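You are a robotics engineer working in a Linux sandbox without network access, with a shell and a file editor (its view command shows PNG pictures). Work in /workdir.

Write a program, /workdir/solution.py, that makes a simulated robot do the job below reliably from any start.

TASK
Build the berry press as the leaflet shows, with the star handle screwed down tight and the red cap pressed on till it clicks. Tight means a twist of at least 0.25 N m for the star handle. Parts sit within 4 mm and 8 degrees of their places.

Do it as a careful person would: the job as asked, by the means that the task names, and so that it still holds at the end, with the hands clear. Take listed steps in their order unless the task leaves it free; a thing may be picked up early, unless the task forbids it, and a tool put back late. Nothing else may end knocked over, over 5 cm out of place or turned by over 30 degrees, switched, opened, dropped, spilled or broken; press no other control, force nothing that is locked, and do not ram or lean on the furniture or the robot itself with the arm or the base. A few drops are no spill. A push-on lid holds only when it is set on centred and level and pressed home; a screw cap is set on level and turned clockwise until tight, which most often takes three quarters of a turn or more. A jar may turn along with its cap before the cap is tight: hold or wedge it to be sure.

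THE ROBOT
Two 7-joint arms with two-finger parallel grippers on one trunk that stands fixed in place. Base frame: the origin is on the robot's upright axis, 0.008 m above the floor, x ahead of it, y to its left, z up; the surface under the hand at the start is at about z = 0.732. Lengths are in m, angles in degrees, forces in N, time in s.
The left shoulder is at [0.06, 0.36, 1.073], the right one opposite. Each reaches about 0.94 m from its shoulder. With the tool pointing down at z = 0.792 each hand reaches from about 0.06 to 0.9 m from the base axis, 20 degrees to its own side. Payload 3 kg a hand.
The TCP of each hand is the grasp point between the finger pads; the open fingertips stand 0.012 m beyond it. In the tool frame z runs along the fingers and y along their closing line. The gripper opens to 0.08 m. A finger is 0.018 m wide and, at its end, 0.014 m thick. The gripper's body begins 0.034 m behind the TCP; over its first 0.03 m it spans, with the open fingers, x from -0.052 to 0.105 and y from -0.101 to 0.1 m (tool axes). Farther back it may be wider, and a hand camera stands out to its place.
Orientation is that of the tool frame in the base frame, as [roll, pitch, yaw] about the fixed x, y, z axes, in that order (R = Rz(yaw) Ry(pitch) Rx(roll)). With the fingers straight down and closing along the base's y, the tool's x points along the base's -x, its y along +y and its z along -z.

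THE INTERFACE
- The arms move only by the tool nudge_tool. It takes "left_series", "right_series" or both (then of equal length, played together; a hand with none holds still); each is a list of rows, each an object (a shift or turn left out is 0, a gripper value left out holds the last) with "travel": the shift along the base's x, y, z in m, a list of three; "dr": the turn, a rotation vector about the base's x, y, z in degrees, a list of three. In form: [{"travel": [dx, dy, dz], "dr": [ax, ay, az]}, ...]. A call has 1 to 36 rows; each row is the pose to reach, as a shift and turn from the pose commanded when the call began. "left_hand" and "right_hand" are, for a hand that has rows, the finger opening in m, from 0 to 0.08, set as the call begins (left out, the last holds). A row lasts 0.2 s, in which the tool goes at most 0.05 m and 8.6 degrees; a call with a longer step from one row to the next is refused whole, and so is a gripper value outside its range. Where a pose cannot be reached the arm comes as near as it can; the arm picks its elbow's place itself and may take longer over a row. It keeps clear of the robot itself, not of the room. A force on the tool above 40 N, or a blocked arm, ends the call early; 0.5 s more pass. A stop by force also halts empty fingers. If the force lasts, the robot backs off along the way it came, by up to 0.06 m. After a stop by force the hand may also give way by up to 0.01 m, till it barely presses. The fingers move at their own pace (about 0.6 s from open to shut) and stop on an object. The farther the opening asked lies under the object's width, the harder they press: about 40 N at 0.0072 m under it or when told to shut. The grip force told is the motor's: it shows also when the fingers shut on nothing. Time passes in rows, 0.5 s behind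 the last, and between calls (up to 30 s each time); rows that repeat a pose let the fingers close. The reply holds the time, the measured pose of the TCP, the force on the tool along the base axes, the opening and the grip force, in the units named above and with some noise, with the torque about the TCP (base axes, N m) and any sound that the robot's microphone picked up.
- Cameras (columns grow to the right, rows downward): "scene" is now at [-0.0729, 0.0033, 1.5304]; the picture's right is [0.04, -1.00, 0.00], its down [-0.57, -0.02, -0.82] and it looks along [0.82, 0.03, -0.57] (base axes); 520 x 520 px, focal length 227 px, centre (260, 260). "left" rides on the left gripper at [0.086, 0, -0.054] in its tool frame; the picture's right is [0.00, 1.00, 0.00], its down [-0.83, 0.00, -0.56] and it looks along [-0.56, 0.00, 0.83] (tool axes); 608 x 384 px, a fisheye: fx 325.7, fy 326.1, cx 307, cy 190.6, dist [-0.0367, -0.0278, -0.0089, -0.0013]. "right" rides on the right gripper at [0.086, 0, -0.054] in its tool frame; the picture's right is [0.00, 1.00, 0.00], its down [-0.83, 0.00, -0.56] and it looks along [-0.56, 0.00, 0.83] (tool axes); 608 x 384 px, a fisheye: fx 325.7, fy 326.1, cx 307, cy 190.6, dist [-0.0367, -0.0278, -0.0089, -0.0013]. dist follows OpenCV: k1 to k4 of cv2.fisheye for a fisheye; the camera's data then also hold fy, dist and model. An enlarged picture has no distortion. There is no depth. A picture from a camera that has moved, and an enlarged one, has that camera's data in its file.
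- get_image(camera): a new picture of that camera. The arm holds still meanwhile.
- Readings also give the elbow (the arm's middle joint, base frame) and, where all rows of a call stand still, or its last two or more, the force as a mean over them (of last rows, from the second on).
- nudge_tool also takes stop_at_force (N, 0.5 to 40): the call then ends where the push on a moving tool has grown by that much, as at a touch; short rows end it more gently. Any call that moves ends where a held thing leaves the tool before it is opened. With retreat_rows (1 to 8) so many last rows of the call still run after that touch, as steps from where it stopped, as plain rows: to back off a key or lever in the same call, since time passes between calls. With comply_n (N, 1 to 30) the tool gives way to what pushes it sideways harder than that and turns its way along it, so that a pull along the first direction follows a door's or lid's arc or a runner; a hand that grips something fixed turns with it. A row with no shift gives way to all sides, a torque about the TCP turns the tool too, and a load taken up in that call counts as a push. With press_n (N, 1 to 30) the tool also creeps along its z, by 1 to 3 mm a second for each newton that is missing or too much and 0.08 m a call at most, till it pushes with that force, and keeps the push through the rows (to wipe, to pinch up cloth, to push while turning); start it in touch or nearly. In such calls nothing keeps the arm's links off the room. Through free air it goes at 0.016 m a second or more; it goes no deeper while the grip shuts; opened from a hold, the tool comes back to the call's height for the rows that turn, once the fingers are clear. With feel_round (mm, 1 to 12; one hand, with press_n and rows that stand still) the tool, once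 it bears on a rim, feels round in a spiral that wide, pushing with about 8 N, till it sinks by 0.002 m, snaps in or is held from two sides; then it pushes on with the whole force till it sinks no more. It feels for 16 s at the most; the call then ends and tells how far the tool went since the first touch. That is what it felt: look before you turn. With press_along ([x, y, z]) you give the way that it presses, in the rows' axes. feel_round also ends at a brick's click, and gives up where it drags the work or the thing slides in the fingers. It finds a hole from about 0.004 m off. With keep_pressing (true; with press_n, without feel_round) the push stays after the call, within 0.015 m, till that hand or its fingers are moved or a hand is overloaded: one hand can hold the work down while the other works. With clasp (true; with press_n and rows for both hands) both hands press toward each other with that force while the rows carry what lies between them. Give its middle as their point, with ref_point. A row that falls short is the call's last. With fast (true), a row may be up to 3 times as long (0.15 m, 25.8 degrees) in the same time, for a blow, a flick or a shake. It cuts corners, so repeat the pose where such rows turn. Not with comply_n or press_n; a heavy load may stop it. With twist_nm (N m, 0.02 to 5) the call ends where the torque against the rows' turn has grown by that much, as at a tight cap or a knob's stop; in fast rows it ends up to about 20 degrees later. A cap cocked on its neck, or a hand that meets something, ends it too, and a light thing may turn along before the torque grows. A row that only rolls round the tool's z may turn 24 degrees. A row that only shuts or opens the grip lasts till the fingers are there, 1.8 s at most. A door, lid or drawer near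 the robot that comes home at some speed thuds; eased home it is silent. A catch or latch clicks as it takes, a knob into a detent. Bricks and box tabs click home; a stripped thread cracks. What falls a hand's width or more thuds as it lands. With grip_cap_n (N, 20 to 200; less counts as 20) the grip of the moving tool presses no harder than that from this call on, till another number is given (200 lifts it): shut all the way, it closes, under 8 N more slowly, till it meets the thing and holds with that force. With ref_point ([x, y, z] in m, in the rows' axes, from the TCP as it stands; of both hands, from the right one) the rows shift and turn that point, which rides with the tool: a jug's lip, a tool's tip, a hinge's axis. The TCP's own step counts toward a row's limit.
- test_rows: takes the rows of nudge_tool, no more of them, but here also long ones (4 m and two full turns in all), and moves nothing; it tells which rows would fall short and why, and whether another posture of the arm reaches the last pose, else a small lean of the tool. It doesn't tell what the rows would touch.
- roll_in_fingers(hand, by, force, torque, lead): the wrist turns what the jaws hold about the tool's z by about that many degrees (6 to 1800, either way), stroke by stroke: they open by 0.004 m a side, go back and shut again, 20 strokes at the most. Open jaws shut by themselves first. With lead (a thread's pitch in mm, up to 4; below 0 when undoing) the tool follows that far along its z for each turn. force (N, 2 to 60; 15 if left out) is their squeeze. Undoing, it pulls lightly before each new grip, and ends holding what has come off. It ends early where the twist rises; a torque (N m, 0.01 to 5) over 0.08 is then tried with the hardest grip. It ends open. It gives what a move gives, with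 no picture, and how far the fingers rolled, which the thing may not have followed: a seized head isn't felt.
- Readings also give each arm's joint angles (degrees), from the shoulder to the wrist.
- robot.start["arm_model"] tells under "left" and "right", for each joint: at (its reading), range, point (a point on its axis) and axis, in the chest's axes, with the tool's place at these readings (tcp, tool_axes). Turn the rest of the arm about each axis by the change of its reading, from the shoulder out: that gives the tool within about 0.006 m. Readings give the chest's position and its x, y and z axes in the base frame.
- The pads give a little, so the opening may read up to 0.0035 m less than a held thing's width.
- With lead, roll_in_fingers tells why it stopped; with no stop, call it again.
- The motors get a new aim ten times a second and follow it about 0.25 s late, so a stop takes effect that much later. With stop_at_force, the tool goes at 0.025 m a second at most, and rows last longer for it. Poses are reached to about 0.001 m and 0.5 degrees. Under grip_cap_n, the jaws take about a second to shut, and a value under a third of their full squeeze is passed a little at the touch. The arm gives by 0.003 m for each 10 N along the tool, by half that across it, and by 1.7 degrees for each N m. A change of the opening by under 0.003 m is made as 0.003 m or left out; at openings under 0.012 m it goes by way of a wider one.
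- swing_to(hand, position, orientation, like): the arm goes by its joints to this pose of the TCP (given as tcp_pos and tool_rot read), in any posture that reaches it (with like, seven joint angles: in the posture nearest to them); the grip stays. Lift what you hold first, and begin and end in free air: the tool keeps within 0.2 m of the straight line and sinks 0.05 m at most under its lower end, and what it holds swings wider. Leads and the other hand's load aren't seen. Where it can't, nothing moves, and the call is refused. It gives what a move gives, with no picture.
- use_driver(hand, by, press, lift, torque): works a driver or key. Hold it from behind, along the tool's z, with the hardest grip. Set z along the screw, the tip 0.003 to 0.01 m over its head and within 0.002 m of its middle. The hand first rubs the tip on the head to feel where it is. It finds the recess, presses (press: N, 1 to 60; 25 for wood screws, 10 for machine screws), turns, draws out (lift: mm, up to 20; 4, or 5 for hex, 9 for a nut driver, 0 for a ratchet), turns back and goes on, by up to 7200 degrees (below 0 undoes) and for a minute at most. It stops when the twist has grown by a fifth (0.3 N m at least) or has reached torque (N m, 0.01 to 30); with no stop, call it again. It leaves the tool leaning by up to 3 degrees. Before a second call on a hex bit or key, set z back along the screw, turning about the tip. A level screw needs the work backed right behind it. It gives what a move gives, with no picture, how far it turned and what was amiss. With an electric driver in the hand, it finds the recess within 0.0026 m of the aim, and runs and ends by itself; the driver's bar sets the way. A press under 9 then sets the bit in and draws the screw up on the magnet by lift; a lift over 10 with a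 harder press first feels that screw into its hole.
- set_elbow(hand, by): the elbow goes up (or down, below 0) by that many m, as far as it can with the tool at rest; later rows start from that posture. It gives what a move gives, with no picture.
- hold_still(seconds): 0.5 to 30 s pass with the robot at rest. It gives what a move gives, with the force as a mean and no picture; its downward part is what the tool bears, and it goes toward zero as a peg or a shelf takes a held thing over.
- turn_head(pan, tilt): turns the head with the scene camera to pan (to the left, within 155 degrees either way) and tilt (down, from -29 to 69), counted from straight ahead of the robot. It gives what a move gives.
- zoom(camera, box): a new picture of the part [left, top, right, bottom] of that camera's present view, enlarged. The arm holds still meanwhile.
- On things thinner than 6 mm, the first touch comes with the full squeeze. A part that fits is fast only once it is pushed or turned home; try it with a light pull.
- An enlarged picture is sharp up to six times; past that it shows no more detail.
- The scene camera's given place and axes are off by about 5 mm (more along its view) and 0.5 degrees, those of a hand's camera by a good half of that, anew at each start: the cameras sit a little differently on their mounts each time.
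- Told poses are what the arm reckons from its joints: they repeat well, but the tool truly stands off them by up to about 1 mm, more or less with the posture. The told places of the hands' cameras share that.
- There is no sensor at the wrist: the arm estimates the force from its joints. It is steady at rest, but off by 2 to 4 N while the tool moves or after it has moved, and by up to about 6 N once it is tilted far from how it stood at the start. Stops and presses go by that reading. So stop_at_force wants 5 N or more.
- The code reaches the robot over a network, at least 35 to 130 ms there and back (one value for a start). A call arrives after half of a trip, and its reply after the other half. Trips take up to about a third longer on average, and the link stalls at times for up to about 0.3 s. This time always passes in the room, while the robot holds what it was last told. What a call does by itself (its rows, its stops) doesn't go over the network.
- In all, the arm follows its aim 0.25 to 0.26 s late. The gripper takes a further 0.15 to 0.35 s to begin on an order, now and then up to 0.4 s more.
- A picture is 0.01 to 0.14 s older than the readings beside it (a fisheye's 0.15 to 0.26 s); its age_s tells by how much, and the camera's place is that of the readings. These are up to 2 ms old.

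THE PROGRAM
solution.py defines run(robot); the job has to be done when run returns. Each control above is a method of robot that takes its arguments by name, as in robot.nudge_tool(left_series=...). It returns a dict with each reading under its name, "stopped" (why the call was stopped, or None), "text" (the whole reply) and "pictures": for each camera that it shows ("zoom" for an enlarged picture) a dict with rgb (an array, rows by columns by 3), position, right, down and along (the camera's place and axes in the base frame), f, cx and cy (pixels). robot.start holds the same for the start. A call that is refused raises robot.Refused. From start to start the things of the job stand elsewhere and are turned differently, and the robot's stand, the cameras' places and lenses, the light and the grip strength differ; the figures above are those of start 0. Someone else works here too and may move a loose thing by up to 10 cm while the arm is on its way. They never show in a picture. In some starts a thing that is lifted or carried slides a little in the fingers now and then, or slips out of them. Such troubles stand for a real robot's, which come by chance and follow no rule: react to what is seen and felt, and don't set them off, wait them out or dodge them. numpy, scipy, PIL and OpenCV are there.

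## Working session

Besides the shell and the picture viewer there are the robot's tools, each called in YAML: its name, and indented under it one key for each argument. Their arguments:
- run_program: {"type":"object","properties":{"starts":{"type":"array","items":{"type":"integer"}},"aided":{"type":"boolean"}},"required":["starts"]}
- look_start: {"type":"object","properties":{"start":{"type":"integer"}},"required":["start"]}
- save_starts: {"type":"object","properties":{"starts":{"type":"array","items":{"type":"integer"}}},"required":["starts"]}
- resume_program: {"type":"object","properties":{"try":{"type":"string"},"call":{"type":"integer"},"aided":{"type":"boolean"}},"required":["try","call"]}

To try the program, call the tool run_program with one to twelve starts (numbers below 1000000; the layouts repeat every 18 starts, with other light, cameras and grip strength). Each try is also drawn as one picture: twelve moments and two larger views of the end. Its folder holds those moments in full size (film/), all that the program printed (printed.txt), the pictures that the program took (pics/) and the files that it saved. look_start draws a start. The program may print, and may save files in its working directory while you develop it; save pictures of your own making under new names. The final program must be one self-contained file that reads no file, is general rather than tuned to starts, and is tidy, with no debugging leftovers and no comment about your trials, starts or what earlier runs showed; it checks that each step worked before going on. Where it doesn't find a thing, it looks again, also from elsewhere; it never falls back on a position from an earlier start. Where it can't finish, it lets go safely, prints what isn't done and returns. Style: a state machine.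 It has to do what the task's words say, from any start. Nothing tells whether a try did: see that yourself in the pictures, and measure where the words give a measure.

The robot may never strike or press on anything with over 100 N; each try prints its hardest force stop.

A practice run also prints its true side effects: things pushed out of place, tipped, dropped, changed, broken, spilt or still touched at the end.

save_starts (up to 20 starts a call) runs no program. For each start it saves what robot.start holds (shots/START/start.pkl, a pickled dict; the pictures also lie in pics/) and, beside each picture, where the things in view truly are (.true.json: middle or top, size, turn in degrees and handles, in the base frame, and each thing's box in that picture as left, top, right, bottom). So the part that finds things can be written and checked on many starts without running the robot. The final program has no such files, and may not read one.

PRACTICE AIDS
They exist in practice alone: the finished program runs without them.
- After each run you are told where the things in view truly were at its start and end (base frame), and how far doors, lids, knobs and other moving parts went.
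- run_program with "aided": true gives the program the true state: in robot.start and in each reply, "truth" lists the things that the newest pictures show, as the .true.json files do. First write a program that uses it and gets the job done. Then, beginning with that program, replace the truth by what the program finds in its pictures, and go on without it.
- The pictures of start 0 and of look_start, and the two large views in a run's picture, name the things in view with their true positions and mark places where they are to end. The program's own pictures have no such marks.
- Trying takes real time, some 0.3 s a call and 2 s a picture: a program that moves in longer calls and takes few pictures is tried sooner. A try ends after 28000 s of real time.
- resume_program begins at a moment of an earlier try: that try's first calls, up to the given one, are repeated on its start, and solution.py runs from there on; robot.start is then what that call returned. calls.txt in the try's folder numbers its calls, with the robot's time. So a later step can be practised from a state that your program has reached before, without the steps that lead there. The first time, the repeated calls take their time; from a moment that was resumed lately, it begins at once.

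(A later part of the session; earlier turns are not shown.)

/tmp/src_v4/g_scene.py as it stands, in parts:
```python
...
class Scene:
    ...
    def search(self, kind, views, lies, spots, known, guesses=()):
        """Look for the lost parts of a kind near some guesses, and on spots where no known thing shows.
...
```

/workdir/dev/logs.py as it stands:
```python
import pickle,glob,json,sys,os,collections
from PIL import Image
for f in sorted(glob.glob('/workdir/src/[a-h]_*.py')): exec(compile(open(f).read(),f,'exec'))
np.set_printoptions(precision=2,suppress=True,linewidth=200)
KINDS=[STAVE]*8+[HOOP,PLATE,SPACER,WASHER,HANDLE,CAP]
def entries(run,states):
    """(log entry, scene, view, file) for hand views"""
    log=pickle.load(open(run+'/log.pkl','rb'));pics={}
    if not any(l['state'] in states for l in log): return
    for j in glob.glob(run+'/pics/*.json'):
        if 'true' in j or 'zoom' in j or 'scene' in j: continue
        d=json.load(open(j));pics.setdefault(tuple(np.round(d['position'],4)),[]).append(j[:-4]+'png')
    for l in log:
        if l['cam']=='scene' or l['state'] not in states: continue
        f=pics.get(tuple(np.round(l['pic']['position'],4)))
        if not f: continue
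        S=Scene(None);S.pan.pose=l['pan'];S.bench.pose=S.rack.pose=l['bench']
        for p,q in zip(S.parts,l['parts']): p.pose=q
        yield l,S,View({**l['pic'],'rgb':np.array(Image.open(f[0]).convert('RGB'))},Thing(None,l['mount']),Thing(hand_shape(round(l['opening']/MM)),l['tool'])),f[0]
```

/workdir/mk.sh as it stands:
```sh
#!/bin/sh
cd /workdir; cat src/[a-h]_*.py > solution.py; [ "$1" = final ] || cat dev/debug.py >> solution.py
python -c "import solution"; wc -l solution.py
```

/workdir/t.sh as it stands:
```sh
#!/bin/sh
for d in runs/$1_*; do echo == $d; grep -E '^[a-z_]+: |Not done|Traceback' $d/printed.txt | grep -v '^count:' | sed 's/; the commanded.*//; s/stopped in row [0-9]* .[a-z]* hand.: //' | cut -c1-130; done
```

run_program:
  starts: [606,610,553,551]
  aided: true

```text
start 606: the program ran to its end; ended at 1537 s after 735 calls; force stops 0; side effects: none; picture: runs/077_start606/film.png
truly, at the start (base frame, m): berry press pan middle [0.646, 0.051, 0.837], turned -92.0 degrees; oak stave middle [0.708, 0.195, 0.797], turned -92.0 degrees; oak stave middle [0.71, 0.246, 0.797], turned -92.0 degrees; oak stave middle [0.711, 0.298, 0.797], turned -92.0 degrees; oak stave middle [0.713, 0.35, 0.797], turned -92.0 degrees; oak stave middle [0.608, 0.198, 0.797], turned -92.0 degrees; oak stave middle [0.61, 0.25, 0.797], turned -92.0 degrees; oak stave middle [0.611, 0.302, 0.797], turned -92.0 degrees; oak stave middle [0.613, 0.354, 0.797], turned -92.0 degrees; basket hoop middle [0.703, -0.13, 0.761], turned -92.0 degrees; pressing plate middle [0.672, -0.356, 0.77], turned 67.0 degrees; spacer block middle [0.51, -0.068, 0.771], turned 97.0 degrees; thrust washer middle [0.775, -0.285, 0.755], turned 178.0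 degrees; star handle middle [0.546, -0.261, 0.764], turned 133.0 degrees; spindle cap middle [0.662, 0.255, 0.762], turned -72.0 degrees; berry press leaflet middle [0.915, -0.242, 0.876], turned -90.0 degrees
truly, at the end (base frame, m): berry press pan middle [0.647, 0.051, 0.837], turned -92.0 degrees; oak stave middle [0.705, 0.049, 0.809], turned -2.0 degrees; oak stave middle [0.693, 0.083, 0.809], turned -137.0 degrees; oak stave middle [0.66, 0.097, 0.809], turned -92.0 degrees; oak stave middle [0.627, 0.085, 0.809], turned 133.0 degrees; oak stave middle [0.625, 0.019, 0.809], turned -137.0 degrees; oak stave middle [0.612, 0.052, 0.809], turned -2.0 degrees; oak stave middle [0.69, 0.018, 0.809], turned 132.0 degrees; oak stave middle [0.657, 0.005, 0.809], turned 88.0 degrees; basket hoop middle [0.659, 0.05, 0.827], turned -59.0 degrees; pressing plate middle [0.659, 0.051, 0.803], turned 121.0 degrees; spacer block middle [0.659, 0.051, 0.846], turned 4.0 degrees; thrust washer middle [0.659, 0.051, 0.873], turned 144.0 degrees; star handle middle [0.659, 0.051, 0.89], turned -117.0 degrees; spindle cap middle [0.659, 0.051, 0.92], turned -78.0 degrees

start 610: the program ran to its end; ended at 1813 s after 905 calls; force stops 0; side effects: none; picture: runs/077_start610/film.png
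truly, at the start (base frame, m): berry press pan middle [0.741, -0.006, 0.825], turned -89.0 degrees; oak stave middle [0.794, 0.14, 0.785], turned -89.0 degrees; oak stave middle [0.793, 0.192, 0.785], turned -89.0 degrees; oak stave middle [0.792, 0.244, 0.785], turned -89.0 degrees; oak stave middle [0.79, 0.296, 0.785], turned -89.0 degrees; oak stave middle [0.694, 0.138, 0.785], turned -89.0 degrees; oak stave middle [0.693, 0.19, 0.785], turned -89.0 degrees; oak stave middle [0.692, 0.242, 0.785], turned -89.0 degrees; oak stave middle [0.69, 0.294, 0.785], turned -89.0 degrees; basket hoop middle [0.812, -0.212, 0.749], turned 124.0 degrees; pressing plate middle [0.847, -0.399, 0.76], turned 82.0 degrees; spacer block middle [0.636, 0.112, 0.762], turned 4.0 degrees; thrust washer middle [0.617, -0.208, 0.742], turned -72.0 degrees; star handle middle [0.734, -0.411, 0.743], turned 5.0 degrees; spindle cap middle [0.851, 0.256, 0.75], turned -94.0 degrees; press parts board middle [0.748, -0.006, 0.742], turned -89.0 degrees
truly, at the end (base frame, m): berry press pan middle [0.678, -0.023, 0.825], turned -88.0 degrees; oak stave middle [0.724, -0.054, 0.797], turned -43.0 degrees; oak stave middle [0.658, -0.056, 0.797], turned -133.0 degrees; oak stave middle [0.736, -0.02, 0.797], turned -178.0 degrees; oak stave middle [0.656, 0.009, 0.797], turned 138.0 degrees; oak stave middle [0.691, -0.069, 0.797], turned -88.0 degrees; oak stave middle [0.644, -0.024, 0.797], turned -178.0 degrees; oak stave middle [0.721, 0.012, 0.797], turned -132.0 degrees; oak stave middle [0.688, 0.024, 0.797], turned 93.0 degrees; basket hoop middle [0.691, -0.023, 0.815], turned 130.0 degrees; pressing plate middle [0.689, -0.022, 0.791], turned 92.0 degrees; spacer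 block middle [0.689, -0.022, 0.834], turned 4.0 degrees; thrust washer middle [0.689, -0.022, 0.861], turned -146.0 degrees; star handle middle [0.69, -0.022, 0.878], turned 18.0 degrees; spindle cap middle [0.69, -0.022, 0.908], turned -90.0 degrees

start 553: the program ran to its end; ended at 1412 s after 674 calls; force stops 0; side effects: none; picture: runs/077_start553/film.png
truly, at the start (base frame, m): berry press pan middle [0.672, -0.031, 0.826], turned -93.0 degrees; oak stave middle [0.737, 0.111, 0.786], turned -93.0 degrees; oak stave middle [0.74, 0.162, 0.786], turned -93.0 degrees; oak stave middle [0.743, 0.214, 0.786], turned -93.0 degrees; oak stave middle [0.745, 0.266, 0.786], turned -93.0 degrees; oak stave middle [0.637, 0.116, 0.786], turned -93.0 degrees; oak stave middle [0.64, 0.168, 0.786], turned -93.0 degrees; oak stave middle [0.643, 0.22, 0.786], turned -93.0 degrees; oak stave middle [0.646, 0.272, 0.786], turned -93.0 degrees; basket hoop middle [0.763, -0.23, 0.75], turned -2.0 degrees; pressing plate middle [0.751, -0.36, 0.762], turned -1.0 degrees; spacer block middle [0.655, -0.272, 0.763], turned -153.0 degrees; thrust washer middle [0.626, -0.424, 0.744], turned -78.0 degrees; star handle middle [0.624, -0.351, 0.753], turned 133.0 degrees; spindle cap middle [0.684, 0.354, 0.751], turned 93.0 degrees; press parts board middle [0.679, -0.031, 0.743], turned -93.0 degrees
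truly, at the end (base frame, m): berry press pan middle [0.672, -0.031, 0.826], turned -93.0 degrees; oak stave middle [0.715, -0.066, 0.798], turned -48.0 degrees; oak stave middle [0.687, 0.014, 0.798], turned -93.0 degrees; oak stave middle [0.649, -0.063, 0.798], turned -138.0 degrees; oak stave middle [0.719, -0.001, 0.798], turned -138.0 degrees; oak stave middle [0.681, -0.078, 0.798], turned 87.0 degrees; oak stave middle [0.653, 0.003, 0.798], turned -48.0 degrees; oak stave middle [0.638, -0.029, 0.798], turned -3.0 degrees; oak stave middle [0.729, -0.034, 0.798], turned -3.0 degrees; basket hoop middle [0.684, -0.032, 0.817], turned 3.0 degrees; pressing plate middle [0.683, -0.032, 0.792], turned -4.0 degrees; spacer block middle [0.684, -0.032, 0.835], turned -110.0 degrees; thrust washer middle [0.684, -0.032, 0.862], turned -7.0 degrees; star handle middle [0.684, -0.032, 0.879], turned -171.0 degrees; spindle cap middle [0.684, -0.032, 0.909], turned 92.0 degrees

start 551: the program ran to its end; ended at 4078 s after 1629 calls; force stops 0; side effects: none; picture: runs/077_start551/film.png
truly, at the start (base frame, m): berry press pan middle [0.835, 0.017, 0.838], turned -174.0 degrees; oak stave middle [0.851, 0.165, 0.798], turned -88.0 degrees; oak stave middle [0.849, 0.217, 0.798], turned -88.0 degrees; oak stave middle [0.846, 0.269, 0.798], turned -88.0 degrees; oak stave middle [0.844, 0.321, 0.798], turned -88.0 degrees; oak stave middle [0.751, 0.161, 0.798], turned -88.0 degrees; oak stave middle [0.749, 0.213, 0.798], turned -88.0 degrees; oak stave middle [0.747, 0.265, 0.798], turned -88.0 degrees; oak stave middle [0.744, 0.317, 0.798], turned -88.0 degrees; basket hoop middle [0.899, -0.165, 0.762], turned 94.0 degrees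; pressing plate middle [0.91, -0.373, 0.773], turned 24.0 degrees; spacer block middle [0.722, -0.141, 0.775], turned 99.0 degrees; thrust washer middle [0.675, -0.072, 0.755], turned 124.0 degrees; star handle middle [0.684, -0.385, 0.756], turned 87.0 degrees; spindle cap middle [0.936, 0.295, 0.754], turned 54.0 degrees
truly, at the end (base frame, m): berry press pan middle [0.725, 0.041, 0.838], turned -173.0 degrees; oak stave middle [0.732, -0.017, 0.81], turned -83.0 degrees; oak stave middle [0.763, 0.0, 0.81], turned -38.0 degrees; oak stave middle [0.755, 0.064, 0.81], turned -127.0 degrees; oak stave middle [0.698, -0.008, 0.81], turned -128.0 degrees; oak stave middle [0.772, 0.034, 0.81], turned -173.0 degrees; oak stave middle [0.681, 0.023, 0.81], turned -174.0 degrees; oak stave middle [0.691, 0.057, 0.81], turned 142.0 degrees; oak stave middle [0.722, 0.073, 0.81], turned -84.0 degrees; basket hoop middle [0.726, 0.026, 0.828], turned 82.0 degrees; pressing plate middle [0.726, 0.028, 0.804], turned 16.0 degrees; spacer block middle [0.727, 0.028, 0.847], turned -25.0 degrees; thrust washer middle [0.726, 0.028, 0.874], turned -58.0 degrees; star handle middle [0.727, 0.029, 0.891], turned 110.0 degrees; spindle cap middle [0.727, 0.029, 0.921], turned 58.0 degrees
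```

```bash
cd /workdir && ./mk.sh final && cp solution.py /tmp/final_v6.py; ./t.sh 077; for d in runs/077_*; do echo $d swings $(grep -c swing_to $d/calls.txt) diffs $(grep -c SWINGDIFF $d/printed.txt) minz $(grep 'swing_to' $d/printed.txt | sed -E 's/.*\] \[[-0-9.]+, [-0-9.]+, ([0-9.]+)\] \[.*/\1/' | sort -n | head -1); done; grep -h SWINGDIFF runs/077_*/printed.txt | head -20
```

```text
1867 solution.py
== runs/077_start551
approach: the stave is not where it should be
carry: the left hand did not arrive: the held thing left the tool
carry: the stave is not in the fingers
approach: there is no way to take the stave
pick: the hand met something on its way to the stave
pick: the stave is not in the fingers
carry: the right hand did not arrive: stopped (right hand): the held thing left the tool
park: the star handle needs another grip
finish: the hoop has shifted
== runs/077_start553
== runs/077_start606
carry: the left hand did not arrive: the held thing left the tool
== runs/077_start610
carry: the stave is not in the fingers
carry: the left hand did not arrive: stopped (left hand): the held thing left the tool
park: the stave needs another grip
carry: the left hand did not arrive: stopped (left hand): the held thing left the tool
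park: the stave needs another grip
runs/077_start551 swings 597 diffs 12 minz 0.8344
runs/077_start553 swings 163 diffs 1 minz 0.8239
runs/077_start606 swings 187 diffs 3 minz 0.8344
runs/077_start610 swings 240 diffs 0 minz 0.8548
SWINGDIFF [-17.  -2.  -0. 118.  38.  80.  39.] [ 15.  -0. -15.   0.  -0.  -1.   0.]
SWINGDIFF [ 26.   1.   0. 109. -12.  89. -16.] [-14.  -0.  14.  -0.  -0.  -0.   0.]
SWINGDIFF [ 35.   1.   0. 114. -36.  80. -44.] [-19.   0.  19.   0.  -0.   0.  -0.]
SWINGDIFF [ 43.   1.   0. 120. -63.  67. -66.] [-22.   0.  23.  -0.  -0.   1.  -0.]
SWINGDIFF [ 30.  -1.   0. 116. -36.  82. -47.] [-16.  -0.  15.  -0.   0.  -0.   0.]
SWINGDIFF [-25.  -1.  -0. 123.  63.  68.  66.] [ 14.  -0. -14.   0.  -0.  -0.   0.]
SWINGDIFF [ 12.  25.  -0.  77. -12.  83. -76.] [-3. -0. -0.  0.  0.  5. 13.]
SWINGDIFF [-17.  -2.  -0. 117.  37.  81.  44.] [ 13.   0. -13.  -0.  -0.   0.   0.]
SWINGDIFF [-25.  -1.  -0. 123.  63.  68.  66.] [ 16.   0. -16.  -0.  -0.   0.   0.]
SWINGDIFF [-19.   2.  -0. 117.  53.  71.  31.] [ 13.   0. -13.  -0.   0.   1.  -0.]
SWINGDIFF [  17.   -1.    0.  124.  -20.   30. -149.] [-17.  -0.  17.   0.   0.  -0.  -0.]
SWINGDIFF [  -7.    2.    0.  113.   -3.   52. -105.] [-13.  -0.  13.   0.  -1.  -0.   1.]
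SWINGDIFF [ 28.  19.  -0. 101.  29.  27. 138.] [ 50.  16. -62.  -4.  39.  18. -19.]
SWINGDIFF [ 22.   9.  -0. 110.  23.  34. 139.] [ 66.  21. -77.  -4.  38.  17. -20.]
SWINGDIFF [ 28.  -3.  -0. 123.  21.  39. -46.] [-13.  -0.  13.   0.   1.   0.  -0.]
SWINGDIFF [ 28.  -3.  -0. 123.  21.  39. -46.] [-14.   0.  14.  -0.   0.   0.  -0.]
```

```bash
cd /workdir && python - <<'EOF'
import re,glob
from collections import Counter
C=Counter();lo=[]
for f in glob.glob('runs/077_*/printed.txt'):
    st=''
    for l in open(f):
        m=re.match(r'[0-9.]+ # \d+ ([A-Z_]+)',l)
        if m: st=m[1]
        m=re.search(r'swing_to .*\] \[[-0-9.]+, [-0-9.]+, ([0-9.]+)\] \[',l)
        if m:
            if float(m[1])<1.0: C[st]+=1
            if st!='SETTLE': lo.append(float(m[1]))
print(C,sorted(lo)[:10])
EOF
grep -E '^[0-9.]+ # [0-9]+ [A-Z_]+|^[a-z_]+: ' runs/077_start551/printed.txt | sed -E 's/\[[-0-9 ]*\] w [0-9.]* //' | grep -v -E 'CARRY|INSERT|INSPECT|RECOVER' | cut -c1-90
```

```text
Counter({'SETTLE': 88}) [1.0117, 1.0236, 1.0535, 1.0541, 1.0543, 1.0544, 1.0549, 1.0556, 1.0556, 1.0559]
0.0 # 0 SURVEY  l cpu 1 
6.1 # 13 CALIBRATE  l cpu 5 
104.0 # 83 ARRANGE  l cpu 23 
164.8 # 106 APPROACH stave l cpu 28 
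approach: the stave is not where it should be
179.8 # 113 FIND stave l cpu 29 
790.0 # 297 APPROACH stave l cpu 500 
830.7 # 307 PICK stave l cpu 501 cost 0.59 lift 0 hold 0
864.9 # 329 APPROACH stave l cpu 505 
879.5 # 337 PICK stave l cpu 506 cost 0.43 lift 0 hold 4
917.6 # 360 APPROACH stave l cpu 509 
932.8 # 368 PICK stave l cpu 511 cost 0.46 lift 0 hold 4
carry: the left hand did not arrive: stopped in row 11 (left hand): the held thing left th
949.5 # 377 FIND stave l cpu 511 
1449.8 # 540 APPROACH stave r cpu 854 
1505.0 # 556 PICK stave l cpu 855 cost 0.48 lift 0 hold 4
1547.0 # 579 APPROACH stave l cpu 862 
1563.4 # 587 PICK stave l cpu 863 cost 0.46 lift 0 hold 4
1609.5 # 613 APPROACH stave l cpu 872 
1634.3 # 625 PICK stave l cpu 873 cost 0.52 lift 0 hold 4
carry: the stave is not in the fingers
1647.8 # 632 FIND stave l cpu 873 
1801.6 # 696 APPROACH stave l cpu 1017 
1845.3 # 705 PICK stave l cpu 1018 cost 0.53 lift 0 hold 4
1890.9 # 731 APPROACH stave l cpu 1028 
1917.9 # 743 PICK stave l cpu 1029 cost 0.59 lift 0 hold 4
1961.6 # 769 APPROACH stave l cpu 1040 
approach: there is no way to take the stave
1995.9 # 780 FIND stave l cpu 1049 
2004.8 # 796 APPROACH stave l cpu 1054 
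2026.4 # 806 PICK stave l cpu 1056 cost 0.64 lift 0 hold 4
2060.3 # 828 APPROACH stave l cpu 1067 
2095.0 # 838 PICK stave l cpu 1075 cost 0.56 lift 3 hold 200
pick: the hand met something on its way to the stave
2102.4 # 842 FIND stave l cpu 1075 
2113.6 # 858 APPROACH stave l cpu 1084 
2150.4 # 868 PICK stave l cpu 1091 cost 1.24 lift 0 hold 373
pick: the stave is not in the fingers
2160.1 # 873 FIND stave l cpu 1091 
2195.7 # 901 APPROACH stave l cpu 1144 
2235.6 # 907 PICK stave l cpu 1150 cost 1.91 lift 1 hold 510
2275.3 # 931 COUNT_STAVES hoop l cpu 1157 
count: [89, 113, 90, 120, 107, 93, 97, 86] eye [ -0.2  -2.5 413.8] doubt 0
2302.5 # 944 APPROACH hoop r cpu 1159 
2319.0 # 953 PICK hoop r cpu 1161 cost 0.74 lift 0 hold 0
2354.9 # 975 SETTLE hoop r cpu 1168 
2684.1 # 1122 COUNT_STAVES pressing plate r cpu 1191 
count: [94, 116, 89, 110, 108, 66, 97, 87] eye [  1.4   0.5 414.4] doubt 0
2692.3 # 1125 APPROACH pressing plate r cpu 1194 
2709.4 # 1133 PICK pressing plate r cpu 1198 cost 0.73 lift 0 hold 0
2757.1 # 1156 APPROACH spacer r cpu 1206 
2781.7 # 1167 PICK spacer r cpu 1209 cost 0.36 lift 0 hold 0
2824.6 # 1191 APPROACH washer r cpu 1213 
2844.9 # 1200 PICK washer r cpu 1216 cost 0.29 lift 0 hold 2
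2889.9 # 1224 APPROACH star handle r cpu 1222 
2908.8 # 1233 PICK star handle r cpu 1223 cost 0.18 lift 0 hold 2
carry: the right hand did not arrive: stopped (right hand): the held thing left the tool; 
2927.2 # 1243 FIND star handle r cpu 1224 
3015.0 # 1285 APPROACH star handle r cpu 1295 
3064.2 # 1296 PICK star handle r cpu 1297 cost 0.22 lift 0 hold 20
3072.7 # 1301 PARK star handle r cpu 1298 
park: the star handle needs another grip
3101.0 # 1313 FIND star handle r cpu 1298 
3580.9 # 1456 APPROACH star handle l cpu 1612 
3627.9 # 1466 PICK star handle l cpu 1614 cost 0.28 lift 0 hold 34
3663.5 # 1487 SCREW star handle l cpu 1619 
3862.7 # 1506 APPROACH red cap l cpu 1623 
3885.7 # 1516 PICK red cap l cpu 1628 cost 2.75 lift 0 hold 4
3922.4 # 1537 PRESS red cap l cpu 1634 
3950.5 # 1555 FINISH red cap l cpu 1638 
finish: the hoop has shifted
3976.1 # 1567 FIND red cap l cpu 1642 
3986.6 # 1584 SETTLE hoop l cpu 1643 
4052.1 # 1614 FINISH hoop l cpu 1645 
```

```bash
cd /workdir && grep -v -E 'swing_to|SWINGDIFF|set_elbow' runs/077_start551/printed.txt > /tmp/p551.txt; sed -n 3,50p /tmp/p551.txt | cut -c1-140; grep -E 'misfit.*hoop' /tmp/p551.txt | cut -c1-150; grep -A14 'the star handle needs another' /tmp/p551.txt | cut -c1-140
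```

```text
104.0 # 83 ARRANGE  l [-22 -28   0 147   0  61 -22] w 0.08 cpu 23 
      #91 fit pan v1 q0.85 moved [-0.1 -0.1  0.1] [ 0.  -0.   0.1] tilt 0/0 err [-0.9  0.5 -0.4]
      #106 fit pan v2 q0.83 moved [ 3.  -0.3  0. ] [-0.  0. -0.] tilt 0/0 err [-0.4  0.9 -0.4]
      #106 fit pan v2 q0.81 moved [ 0.2 -0.   0. ] [0. 0. 0.] tilt 0/0 err [-0.2  0.8 -0.3]
164.8 # 106 APPROACH stave l [ 24   9  -6 122 -77   6 -96] w 0.0798 cpu 28 
      #111 fit stave v1 q0.48 moved [-10.1   1.9  -0.2] [-0.4 -3.8  1.1] tilt 4/0 err [10.7 -0.7 -0.7]
approach: the stave is not where it should be
176.7 # 111 RECOVER stave l [  16   41  -12  103  -30    0 -137] w 0.0798 cpu 29 
179.8 # 113 FIND stave l [  13   34   -7  104  -30    5 -139] w 0.0798 cpu 29 
      #145 fit stave v2 q0.58 moved [-13.7   0.4   1.8] [ -3.9 -10.9   2.6] tilt 12/0 err [ 7.7 -2.2  1.4]
      #145 fit stave v2 q0.78 moved [-1.9  0.4  1.4] [-0.4 -0.3  2.7] tilt 0/0 err [-0.1  0.4  0.9]
      #145 fit stave v2 q0.62 moved [-1.9 -4.9  1. ] [-3.3  0.1  3.5] tilt 3/0 err [-0.6 -2.1  0.6]
      #145 fit stave v2 q0.85 moved [ 1.4 -1.   0.6] [-0.9  0.8  3.6] tilt 1/0 err [-1.  -0.6  0.1]
      #145 fit stave v2 q0.62 moved [1.  2.5 2.3] [-0.1 -4.4 -1.8] tilt 31/0 err [  3.7 -19.5   8.1]
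      #145 fit stave v2 q0.63 moved [-2.5  1.   1.1] [ 1.3 -0.7  2. ] tilt 1/0 err [-0.4  1.2  0.6]
      #157 fit stave v2 q0.72 moved [ 1.6 -0.2  0.4] [0.2 1.  3. ] tilt 1/0 err [-1.  -0.  -0.1]
      #157 fit stave v2 q0.66 moved [-2.1  3.7 -4.6] [12.1  7.6  3.3] tilt 1/0 err [-0.8  0.7  6.6]
      #157 fit stave v2 q0.71 moved [-14.1  -0.3  -0.6] [  0.3 -14.8   4.2] tilt 0/0 err [-0.2  0.6  0.6]
      #157 fit stave v2 q0.56 moved [-2.  -3.1  0.5] [-1.  -0.3  3. ] tilt 1/0 err [-0.7 -0.3  0. ]
      #157 fit stave v2 q0.69 moved [ 3.1 -5.2  1. ] [-11.7   0.1  -7. ] tilt 4/0 err [-1.6  2.6 -0.3]
      #173 fit stave v2 q0.58 moved [-9.3 -2.2 -8.8] [ 1.4 -8.5  3.2] tilt 9/0 err [11.7 -4.9 -9.3]
      #173 fit stave v2 q0.80 moved [-2.   0.2  0.4] [-0.2  0.2  3.4] tilt 0/0 err [ 0.   0.4 -0.1]
      #173 fit stave v2 q0.72 moved [-1.7 -2.2  0.1] [0.1 0.5 3.2] tilt 0/0 err [-0.4  0.6 -0.4]
      #173 fit stave v2 q0.57 moved [ 0.2 -2.7 -1.1] [-11.5  -8.8  -5.8] tilt 83/0 err [ 23.4   1.1 -35.5]
      #173 fit stave v2 q0.59 moved [ 0.1 -2.5 -1.1] [-10.8  -8.8  -5.8] tilt 97/0 err [ 23.4   1.2 -35.4]
      #189 fit stave v2 q0.71 moved [2.5 3.  0.1] [0.3 0.4 3.2] tilt 1/0 err [-0.7  0.4 -0.3]
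      #221 fit stave v2 q0.57 moved [ 1.7 -2.5  0.5] [-2.2 -3.1 -5.2] tilt 33/0 err [-17.2 -22.4  11.2]
      #297 fit stave v2 q0.75 moved [-2.4  2.   1.3] [-1.1 -0.3  3.6] tilt 1/0 err [ 0.2 -0.2  0.8]
      #297 fit stave v2 q0.56 moved [1.7 0.8 0.1] [-0.1 -9.7  9.3] tilt 61/0 err [-68.8  47.7 -29.6]
      #297 fit stave v2 q0.71 moved [ 5.6 -5.3 -1.4] [-3.4 -7.8  9.8] tilt 7/0 err [-3.3  3.1 -0.2]
      #297 fit stave v2 q0.61 moved [ 3.   2.2 -0.5] [ 3.2 -3.7  4. ] tilt 20/0 err [-84.5  59.3  -8.3]
790.0 # 297 APPROACH stave l [ 19  12   0 132 -73  59 -43] w 0.0798 cpu 500 
      #304 fit stave v1 q0.86 moved [ 1.2 -1.3  0.2] [-1.7 -1.1  0.4] tilt 2/0 err [-0.5  1.4  0.1]
      #307 fit stave v2 q0.75 moved [ 0.1 -0.   0.1] [-0.1 -0.2 -0.3] tilt 2/0 err [-0.4  1.4  0.2]
830.7 # 307 PICK stave l [  21   45  -10   92  -36   10 -128] w 0.037 cpu 501 cost 0.59 lift 0 hold 0
839.4 # 311 CARRY stave l [  22   47  -12   92  -32    7 -130] w 0.009 cpu 501 
      #312 fit stave v1 q0.80 moved [ 0.2  0.9 -0. ] [-0.1  0.   0.2] tilt 2/1 err [-0.7  0.7  0.4]
      #312 fit stave v1 q0.80 moved [ 0.6  0.8 -0.4] [-0.2  0.1  0.6] tilt 2/1 err [-0.6  0.8  1. ]
      #312 fit stave v1 q0.82 moved [2.5 1.2 0.4] [-0.7  2.3  0.5] tilt 3/1 err [1.4 0.5 1.5]
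      #317 fit stave v1 q0.92 moved [ 0.3  0.1 -0.2] [-0.1  0.  -0.1] tilt 0/0 err [0.4 0.2 0.8]
      #317 fit stave v1 q0.90 moved [ 0.8  0.3 -0.3] [-0.3  0.2 -0.2] tilt 0/0 err [0.7 0.  1.3]
      #317 fit stave v1 q0.92 moved [ 0.8  0.4 -0.4] [-0.4  0.2 -0.4] tilt 0/0 err [ 0.7 -0.1  1.3]
      #317 fit pan v1 q0.81 moved [ 0.7 -0.2  0. ] [-0.  -0.   0.1] tilt 0/0 err [-0.1  0.9 -0.3]
      #319 fit stave v1 q0.90 moved [ 0.1  0.2 -0.1] [-0.1 -0.  -0. ] tilt 0/0 err [-0.4  0.4  0.7]
      #319 fit stave v1 q0.92 moved [ 0.3  0.3 -0.3] [-0.2 -0.1 -0.1] tilt 0/0 err [-0.3  0.3  1. ]
      #319 fit stave v1 q0.91 moved [1.2 0.5 0.3] [-0.2  1.3 -0.4] tilt 1/0 err [0.8 0.3 1. ]
      #319 fit pan v1 q0.85 moved [-0.  -0.1  0.2] [-0. -0. -0.] tilt 0/0 err [-0.1  0.7 -0.2]
853.2 # 320 INSERT stave l [ 38  44 -10  92 -51  22 -96] w 0.009 cpu 503 cost 0.65 lift 1 hold -1
      misfit [1.7 2.  2.8] hoop d2@97 z75 t4 | -3 -3 -2 -3 -0 -2 -2 -4
      misfit [ 3.2 -0.6  0.5] hoop d3@109 z75 t0 | -3 -3 -2 -3 -0 -2 -3 -3
      misfit [ 2.7 -0.9  0.8] hoop d3@119 z75 t1 | -3 -3 -2 -3 -0 -2 -2 -3
      misfit [ 2.4 -0.6  0.9] hoop d2@97 z75 t1 | -3 -2 -2 -2 -0 -1 -2 -3
      misfit [ 2.6 -0.5  0.5] hoop d3@119 z75 t1 | -3 -2 -2 -2 -0 -1 -2 -3
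      misfit [ 2.5 -0.7  0.4] hoop d2@97 z75 t1 | -3 -0 -1 0 -0 -1 -2 -3
      misfit [0.4 0.5 0.3] hoop d2@97 z75 t1 plate d0@4 z51 t0 | -0 -0 -1 0 -0 -1 -2 -2
      misfit [0.1 0.4 0.6] hoop d3@119 z75 t1 plate d0@4 z51 t0 block d1@164 z94 t0 | -1 -0 -1 0 -0 -0 -2 -3
      misfit [0.8 1.3 1.5] hoop d3@119 z75 t1 plate d0@4 z51 t0 block d1@164 z94 t0 washer d0@4 z121 t0 | -1 -0 -1 0 -0 -0 -2 -3
      misfit [0.8 8.3 0.6] hoop d3@119 z75 t1 plate d0@4 z51 t0 block d1@164 z94 t0 washer d0@4 z121 t0 handle d1@232 z147 t0 | -1 -0 -0 0 -0 -0 -2 -3
      misfit [0.7 0.6 0.6] hoop d3@119 z75 t0 plate d0@4 z51 t0 block d1@164 z94 t0 washer d0@4 z121 t0 handle d1@232 z138 t0 | -0 -0 -0 0 -0 -0 -2 -2
      misfit [0.3 1.8 0.4] hoop d3@119 z75 t0 plate d0@4 z51 t0 block d1@164 z94 t0 washer d0@4 z121 t0 handle d1@232 z138 t0 cap d0@4 z169 t0 | -0 -0
      misfit [0.5 1.4 1. ] hoop d3@119 z75 t0 plate d0@4 z51 t0 block d1@164 z94 t0 washer d0@4 z121 t0 handle d1@164 z138 t0 cap d1@164 z168 t0 | -0 
      misfit [2.7 1.1 0.6] hoop d3@119 z75 t0 plate d0@4 z51 t0 block d1@164 z94 t0 washer d0@4 z121 t0 handle d1@164 z138 t0 cap d1@164 z168 t0 | -0 
      misfit [1.7 0.9 1.6] hoop d3@74 z75 t1 plate d1@60 z51 t0 block d1@109 z94 t0 washer d1@60 z121 t0 handle d1@164 z138 t0 cap d1@164 z168 t0 | -0
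      misfit [1.8 1.  1.9] hoop d3@74 z75 t1 plate d1@60 z51 t0 block d1@109 z94 t0 washer d1@60 z121 t0 handle d1@164 z138 t0 cap d1@164 z168 t0 | -0
park: the star handle needs another grip
3097.9 # 1311 RECOVER star handle r [ 8 51  1 85 43 91 33] w 0.0546 cpu 1298 
3101.0 # 1313 FIND star handle r [ 8 45  1 87 42 94 35] w 0.0616 cpu 1298 
3580.9 # 1456 APPROACH star handle l [   1   37   -4   93  -49   21 -109] w 0.0797 cpu 1612 
      #1463 fit handle v1 q0.79 moved [ 1.5  1.6 -0.9] [-4.6  0.4 -0.2] tilt 91/90 err [0.3 2.1 0.4]
      #1466 fit handle v2 q0.70 moved [-1.2  0.   1. ] [-0.5  0.1 -0.5] tilt 91/90 err [-0.9  2.1  1.4]
3627.9 # 1466 PICK star handle l [ 36  43   5 101  -8  16   3] w 0.0797 cpu 1614 cost 0.28 lift 0 hold 34
3636.6 # 1470 CARRY star handle l [ 35  45   6 100  -8  14   2] w 0.0526 cpu 1614 
      #1471 fit handle v1 q0.76 moved [-0.3  0.7 -0.1] [-0.1  0.1  0. ] tilt 91/90 err [-0.5  1.9  0.7]
      #1471 fit handle v1 q0.79 moved [-0.6  0.7  0.3] [-0.3  1.8 -0. ] tilt 89/90 err [-0.3  1.6  0.4]
      #1471 fit handle v1 q0.82 moved [-0.5  0.8  0.3] [-0.1  2.1  0.1] tilt 89/90 err [-0.2  1.7  0.4]
      #1477 fit handle v1 q0.93 moved [0.5 0.3 0.2] [-0.1  0.   0. ] tilt 0/1 err [-0.9 -0.7  0.7]
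      #1477 fit handle v1 q0.94 moved [0.4 0.2 0.3] [-0.3 -0.9  0.1] tilt 1/1 err [-0.9 -0.6  0.6]
      #1477 fit handle v1 q0.96 moved [0.5 0.5 0.2] [-0.7 -0.9 -1. ] tilt 2/1 err [-0.7 -0.8  0.7]
      #1477 fit pan v1 q0.65 moved [ 0.8 -1.7 -0. ] [ 0.   0.  -0.1] tilt 0/0 err [-0.6 -0.5  0.1]
```

```bash
cd /workdir && cat src/d_vision.py; cat dev/lg.py dev/logs.py | head -60
```

```text
# -------------------------------------------------------------------- seeing

DIRECTIONS = 12


def crosswise(slants):
    return np.stack([-np.sin(slants), np.cos(slants)], 1)


def votes(slants):
    """Weights for edges that give each direction the same say; they add up to 1, or less for very few."""
    normals = crosswise(slants)
    return (normals @ inv(normals.T @ normals + np.eye(2)) * normals).sum(1) / 2


class View:
    """The edges in one picture, and the camera that took it.

    The mount's pose is how far the camera truly stands off its told place.
    """

    def __init__(self, picture, mount, hand=None):
        self.mount, self.hand, self.rgb = mount, hand, picture["rgb"]
        self.told = shift(*picture["position"])
        axes = np.array([picture[axis] for axis in ("right", "down", "along")])
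        self.told[:3, :3] = Rotation.from_matrix(axes.T).as_matrix()
        self.focal = np.array([picture["f"], picture.get("fy", picture["f"])])
        self.centre = np.array([picture["cx"], picture["cy"]]) - 0.5
        self.bend = picture.get("dist")
        self.corner = np.array(self.rgb.shape[1::-1]) - 1
        self.index(*self.find_edges())

    def find_edges(self):
        """The pixels on sharp edges (shadows have soft ones), and each edge's slant."""
        image = cv2.GaussianBlur(self.rgb.astype(np.float32), (0, 0), 0.9)
        gain = 25 / np.sqrt(cv2.blur(image, (15, 15)) + 15)
        across, down = ((cv2.Sobel(image, -1, *order) * gain).astype(np.int16) for order in ((1, 0), (0, 1)))
        steepness = np.hypot(across, down).max(2)
        least = max(2.5 * np.median(steepness), 18)
        sharp = steepness > 1.8 * cv2.erode(steepness, np.ones((5, 5)))
        rows, columns = np.nonzero(sharp * cv2.Canny(across, down, least, 1.7 * least, L2gradient=True))
        slopes = across[rows, columns] + 1j * down[rows, columns]
        return np.stack([columns, rows], 1), np.angle(-(slopes ** 2).sum(1)) / 2

    def index(self, spots, slants):
        """Keep edges for lookup: in a tree, and as a map of distances for each direction."""
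        self.spots, self.slants, self.tree = spots, slants, KDTree(self.features(spots, slants))
        self.distances = np.ones((DIRECTIONS, *self.rgb.shape[:2]), np.uint8)
        for number, layer in enumerate(self.distances):
            columns, rows = spots[np.cos(2 * (slants - np.pi * number / DIRECTIONS)) > 0.83].T
            layer[rows, columns] = 0
            layer[:] = cv2.convertScaleAbs(np.minimum(cv2.distanceTransform(layer, cv2.DIST_L2, 3), 99), alpha=4)
            layer[[0, -1]] = layer[:, [0, -1]] = 255

    def without(self, things):
        """This view, less the edges that the hand and known things account for."""
        known = np.zeros(self.rgb.shape[:2], np.uint8)
        for thing in filter(None, [*things, self.hand]):
            for solid in thing.shape.solids:
                points = carry(thing.pose, solid.skin(4 * MM))
                pixels = self.project(points[self.shows(points)]).round().astype(np.int32)
                if len(pixels):
                    cv2.fillConvexPoly(known, cv2.convexHull(pixels), 1)
        kept = cv2.dilate(known, np.ones((5, 5)))[self.spots[:, 1], self.spots[:, 0]] == 0
        rest = copy(self)
        rest.index(self.spots[kept], self.slants[kept])
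        return rest

    @staticmethod
    def features(pixels, slants):
        return np.column_stack([pixels, 3 * np.cos(2 * slants), 3 * np.sin(2 * slants)])

    @property
    def pose(self):
        return self.told @ self.mount.pose

    @property
    def eye(self):
        return self.pose[:3, 3]

    def scale(self, point):
        """Pixels to the metre at a point."""
        return self.focal[0] / norm(point - self.eye, axis=-1)

    def project(self, points):
        points = within(self.pose, points)
        if self.bend is None:
            return points[..., :2] / points[..., 2:] * self.focal + self.centre
        out = np.hypot(points[..., :1], points[..., 1:2]) + 1e-12
        off = np.minimum(np.arctan2(out, points[..., 2:]), 1.2)
        return points[..., :2] * (off / out * np.polyval([*self.bend[::-1], 1], off * off)) * self.focal + self.centre

    def shows(self, points):
        pixels = self.project(points)
        return ((pixels > 3) & (pixels < self.corner - 3)).all(1) & (angle(points - self.eye, self.pose[:3, 2]) < 57)

    def colours(self, points):
        """The shares of red, green and blue at some points; they fade in the dark."""
        columns, rows = np.clip(self.project(points) + 0.5, 0, self.corner).astype(int).T
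        colours = cv2.blur(self.rgb, (5, 5))[rows, columns].astype(float)
        return colours / (colours.sum(1, keepdims=True) + 30)

    def shows_red(self, points):
        return self.colours(points) @ (1, -2, 1) > 0.09

    def edges(self, thing, others):
        """The edges of a thing that the picture should show, in the thing's frame."""
        edges = thing.shape.outline(within(thing.pose, self.eye), thing.shape.step)
        points = carry(thing.pose, edges[:, :3])
        shown = self.shows(points)
        for other in [*others, self.hand]:
            if other not in (thing, None):
                shown[shown] = ~other.hides(points[shown], self.eye)
        return edges[shown]

    def draw(self, edges, poses):
        """Where the edges come to lie in the picture for each pose, and their slants."""
        turned = poses[:, :3, :3].transpose(0, 2, 1)
        points = edges[:, :3] @ turned + poses[:, None, :3, 3]
        pixels = self.project(points)
        along = self.project(points + 0.1 * MM * edges[:, 3:] @ turned) - pixels
        return pixels, np.arctan2(along[..., 1], along[..., 0])

    def likeness(self, edges, poses, slack):
        """For each pose, the share of the edges that lie on the picture's, give or take the slack."""
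        if not len(edges):
            return np.zeros(len(poses))
        pixels, slants = self.draw(edges[::len(edges) // 120 + 1], poses)
        columns, rows = np.clip(pixels + 0.5, 0, self.corner).astype(int).T
        layers = np.rint(slants.T * (DIRECTIONS / np.pi)).astype(int) % DIRECTIONS
        worth = np.exp(-(np.arange(256) / 4 / (1 + slack * self.scale(poses[0, :3, 3]))) ** 2)
        return votes(slants[0]) @ worth[self.distances[layers, rows, columns]]

    def matches(self, edges, pose, slack):
        """Which edges the picture shows, their slants, and the ways in pixels to where it shows them."""
        (pixels,), (slants,) = self.draw(edges, pose[None])
        far, nearest = self.tree.query(self.features(pixels, slants))
        return far < 1.2 + slack * self.scale(carry(pose, edges[:, :3])), slants, self.spots[nearest] - pixels

    def misses(self, edges, pose, slack):
        """The edges' points that have a match, their miss in pixels, and how a shift would change it."""
        found, slants, ways = self.matches(edges, pose, slack)
        points, normals = carry(pose, edges[found, None, :3]), crosswise(slants[found])
        moved = (self.project(points + 1e-5 * np.eye(3)) - self.project(points)) / 1e-5
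        return points[:, 0], (ways[found] * normals).sum(1), (moved @ normals[..., None])[..., 0]


class Doubt:
    """How far a thing may be off its pose: in mm along and degrees about the axes of a frame."""

    def __init__(self, thing, travel, spin, frame=None):
        self.thing, self.start, self.off = thing, thing.pose, np.zeros(6)
        self.frame = shift(*thing.place) if frame is None else frame
        self.spread = np.r_[np.multiply(travel, [MM] * 3), np.radians(spin) * np.ones(3)]

    def poses(self, offs):
        steps = offs * self.spread
        motions = np.tile(np.eye(4), (len(steps), 1, 1))
        motions[:, :3, :3], motions[:, :3, 3] = Rotation.from_rotvec(steps[:, 3:]).as_matrix(), steps[:, :3]
        return self.frame @ motions @ inv(self.frame) @ self.start

    def settle(self, off):
        self.off, self.thing.pose = off, self.poses(off[None])[0]

    def slopes(self, frame, points, pulls):
        pulls = pulls @ frame[:3, :3]
        return np.hstack([pulls, np.cross(within(frame, points), pulls)]) * self.spread


def scatter(doubt, views, others):
    """Try many poses within the doubt, ever closer round the best ones."""
    chance, thing = np.random.default_rng(0), doubt.thing
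    reach = doubt.spread[:3].max() + doubt.spread[3:].max() * thing.shape.size / 4
    best, width = np.zeros((30, 6)), 1.0
    while width == 1 or width * reach > 0.8 * MM:
        offs = np.vstack([best, np.repeat(best, 20, 0) + width * chance.normal(size=(600, 6))])
        poses = doubt.poses(offs)
        scores = np.mean([view.likeness(view.edges(thing, others), poses, width * reach / 4) for view in views], 0)
        best = offs[np.argsort(0.002 * (offs ** 2).sum(1) - scores)[:30]]
        doubt.settle(best[0])
        width *= 0.6


def refine(doubts, views, others):
    """Least squares on the edges, for things and camera mounts alike."""
    mounts = [view.mount for view in views]
    pairs = [(view, doubt.thing) for view in views for doubt in doubts if doubt.thing not in mounts]
    for count, slack in enumerate(MM * np.array([2, 1.5, 1, 1, 0.7, 0.7, 0.5, 0.5])):
        if count % 4 == 0:
            outlines = [view.edges(thing, others) for view, thing in pairs]
        slopes, wanted = [np.eye(6 * len(doubts))], [-doubt.off for doubt in doubts]
        for (view, thing), edges in zip(pairs, outlines):
            points, misses, pulls = view.misses(edges, thing.pose, slack)
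            weights = 4 / np.sqrt(len(edges) + 20) / np.hypot(1, 2 * misses / (1 + slack * view.scale(points)))
            pulls = pulls * weights[:, None]
            slopes.append(np.hstack([doubt.slopes(doubt.frame, points, pulls) if doubt.thing is thing
                                     else doubt.slopes(view.pose, points, -pulls) * (doubt.thing is view.mount)
                                     for doubt in doubts]))
            wanted.append(misses * weights)
        steps = np.linalg.lstsq(np.vstack(slopes), np.concatenate(wanted))[0]
        for doubt, step in zip(doubts, steps.reshape(-1, 6)):
            doubt.settle(doubt.off + step)


def agreement(thing, views, others):
    """The share of a thing's edges that the pictures bear out; the worst picture counts.

    A crease between two faces may not show in flat light, so only a missing contour counts against it.
    """
    shares = []
    for view in views:
        edges = view.edges(thing, others)
        behind = edges[:, :3] + MM * unit(edges[:, :3] - within(thing.pose, view.eye))
        found, slants, _ = view.matches(edges, thing.pose, 0.5 * MM)
        due = found | (thing.shape.gap(behind) > -0.15 * MM)
        shares.append(votes(slants[due]) @ found[due])
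    return min(shares)


def fit(doubt, views, others):
    """Move a thing to where the pictures show it, and tell how well they do."""
    scatter(doubt, views, others)
    refine([doubt], views, others)
    return agreement(doubt.thing, views, others)


def locate(thing, view, others):
    """Fit an upright thing that may be some centimetres off its place, in any direction."""
    thing.pose = next(likely_poses([view], thing.shape, [thing.pose], lattice(*[spaced(-0.05, 0.05, 0.005)] * 3), 1))
    return fit(Doubt(thing, 7, (0.01, 0.01, 3)), [view], others)


def calibrate(thing, views, others):
    """Find an upright thing and the cameras' mounts together, from views all round it."""
    mounts = list(dict.fromkeys(view.mount for view in views))
    slopes, wanted = [0.1 * np.eye(3 * len(mounts), 3 * len(mounts) + 3)], [np.zeros(3 * len(mounts))]
    for view in views:
        locate(thing, view, others)
        slopes.append(np.hstack([-view.pose[:3, :3] * (mount is view.mount) for mount in mounts] + [np.eye(3)]))
        wanted.append(thing.place)
    *offsets, place = np.linalg.lstsq(np.vstack(slopes), np.concatenate(wanted))[0].reshape(-1, 3)
    thing.pose = placed(thing.pose, place)
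    for mount, offset in zip(mounts, offsets):
        mount.pose = mount.pose @ shift(*offset)
    refine([Doubt(thing, 5, (0.01, 0.01, 2))] + [Doubt(mount, 4, 0.4) for mount in mounts], views, others)
    return agreement(thing, views, others)


def likely_poses(views, shape, lies, spots, count):
    """The most promising poses for a shape that lies in one of some ways on one of the spots."""
    poses, scores = [], []
    cells = np.unique((spots - spots.min(0)) // (0.23 if len(views) == 1 else 0.14), axis=0, return_inverse=True)[1]
    for lie, cell in product(lies, np.unique(cells)):
        batch, score = np.tile(lie, (np.sum(cells == cell), 1, 1)), 1
        batch[:, :3, 3] += spots[cells == cell]
        for view in views:
            edges = shape.outline(within(batch.mean(0), view.eye), 2.5 * shape.step)
            score = score * view.likeness(edges, batch, 2 * MM + shape.size / 100)
            kept = np.argsort(-score)[:len(batch) // 20 + 3]
            batch, score = batch[kept], score[kept]
        poses.append(batch)
        scores.append(score)
    poses, scores = np.vstack(poses), np.concatenate(scores)
    for _ in range(count):
        best = poses[scores.argmax()]
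        yield best
        scores[(norm((poses - best)[:, :2, 3], axis=1) < 0.015) & (angle(poses[:, :3, 2], best[:3, 2]) < 25)] = -1


import pickle,glob,time,sys,os
os.environ['OMP_NUM_THREADS']=os.environ['OPENBLAS_NUM_THREADS']='1'
from PIL import Image
for f in sorted(glob.glob('/workdir/src/[a-h]_*.py')): exec(compile(open(f).read(),f,'exec'))
np.set_printoptions(suppress=True,linewidth=200,precision=2)
KINDS={k.name:k for k in(PAN,STAVE,HOOP,PLATE,SPACER,WASHER,HANDLE,CAP)}
SH={n:k.shape for n,k in KINDS.items()};SH['rack']=RACK;SH['board']=BOARD_WITH_STAVES
ORDER=[STAVE]*8+[HOOP,PLATE,SPACER,WASHER,HANDLE,CAP]
class Run:
    def __init__(s,d):
        d='/workdir/runs/'+d;s.d=d;log=pickle.load(open(d+'/log.pkl','rb'))
        fs=sorted((f for f in glob.glob(d+'/pics/*.png') if '/000_' not in f),key=lambda f:int(f.split('/')[-1].split('_')[0]))
        if len(fs)!=len(log): print('pics',len(fs),len(log))
        for l,f in zip(log,fs): l['file']=f
        s.log={l['n']:l for l in log}
        s.fits=pickle.load(open(d+'/fits.pkl','rb')) if os.path.exists(d+'/fits.pkl') else []
    def pic(s,n): l=s.log[n];return dict(l['pic'],rgb=np.array(Image.open(l['file']).convert('RGB')))
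    def view(s,n):
        l=s.log[n];m=Thing(None,l['mount'])
        if l['cam']=='scene':
            T=[]
            while 'zoom' in s.log[n]['file']: T.insert(0,s.pic(n));n-=1
            rows={}
            for t in T: rows.setdefault(round(t['cy']),[]).append(t['rgb'])
            return View(dict(T[0],rgb=np.vstack([np.hstack(r) for r in rows.values()])),m)
        return View(s.pic(n),m,Thing(hand_shape(round(l['opening']/MM)),l['tool']))
    def things(s,n):
        l=s.log[n]
        return [Thing(sh,p) for sh,p in [(RACK,l['bench']),(PAN.shape,l['pan'])]+[(k.shape,p) for k,p in zip(ORDER,l['parts'])] if p is not None]
    def fit(s,n,name=None,k=0):
        f=[f for f in s.fits if f['n']==n and name in(None,f['name'])][k]
        return f,[s.view(v) for v in f['views']],[Thing(SH[a],p) for a,p in f['others'] if a]
    def doubt(s,f):
        d=Doubt(Thing(SH[f['name']],f['start']),1,1,f['frame']);d.spread=f['spread'];return d
def overlay(v,things,others=(),size=380,crop=True,marks=True):
    P=np.vstack([v.project(t.skin) for t in things]);c=(P.min(0)+P.max(0))/2;h=np.ptp(P,axis=0).max()*.6+6
    if not crop: c=v.corner/2;h=v.corner.max()/2
    k=size/(2*h);M=np.array([[k,0,size/2-k*c[0]],[0,k,size/2-k*c[1]]])
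    im=cv2.warpAffine(v.rgb,M,(size,size),flags=cv2.INTER_CUBIC)
    for u in (v.spots*k+M[:,2]).round().astype(int):
        if marks and 0<=u[0]<size and 0<=u[1]<size: im[u[1],u[0]]=(0,255,255)
    for t in things:
        e=v.edges(t,others)
        if not len(e) or not marks: continue
        for u in v.project(carry(t.pose,e[:,:3])): cv2.circle(im,tuple((u*k+M[:,2]).round().astype(int).tolist()),1,(255,0,0),-1)
        for u in v.project(v.misses(e,t.pose,.0005)[0]): cv2.circle(im,tuple((u*k+M[:,2]).round().astype(int).tolist()),1,(0,0,255),-1)
    return im if v.hand is None else im[::-1,::-1].copy()
def sheet(ims,cols,out='/workdir/a.png'):
    ims=list(ims)
    while len(ims)%cols: ims.append(ims[0]*0)
    Image.fromarray(np.vstack([np.hstack(ims[i:i+cols]) for i in range(0,len(ims),cols)])).save(out)
def err(a,b):
    t,r=change(b,a);return np.r_[t*1000,np.degrees(r)].round(1)
if __name__=='__main__':
    ims=[]
    for a in sys.argv[1:]:
        if '_start' in a: R=Run(a);continue
        n,_,name=a.partition(':');f,V,O=R.fit(int(n),next((k for k in SH if name and name in k),None))
        ims+=[overlay(v,[Thing(SH[f['name']],f['pose'])],O) for v in V]
    sheet(ims,min(len(ims),4))
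```

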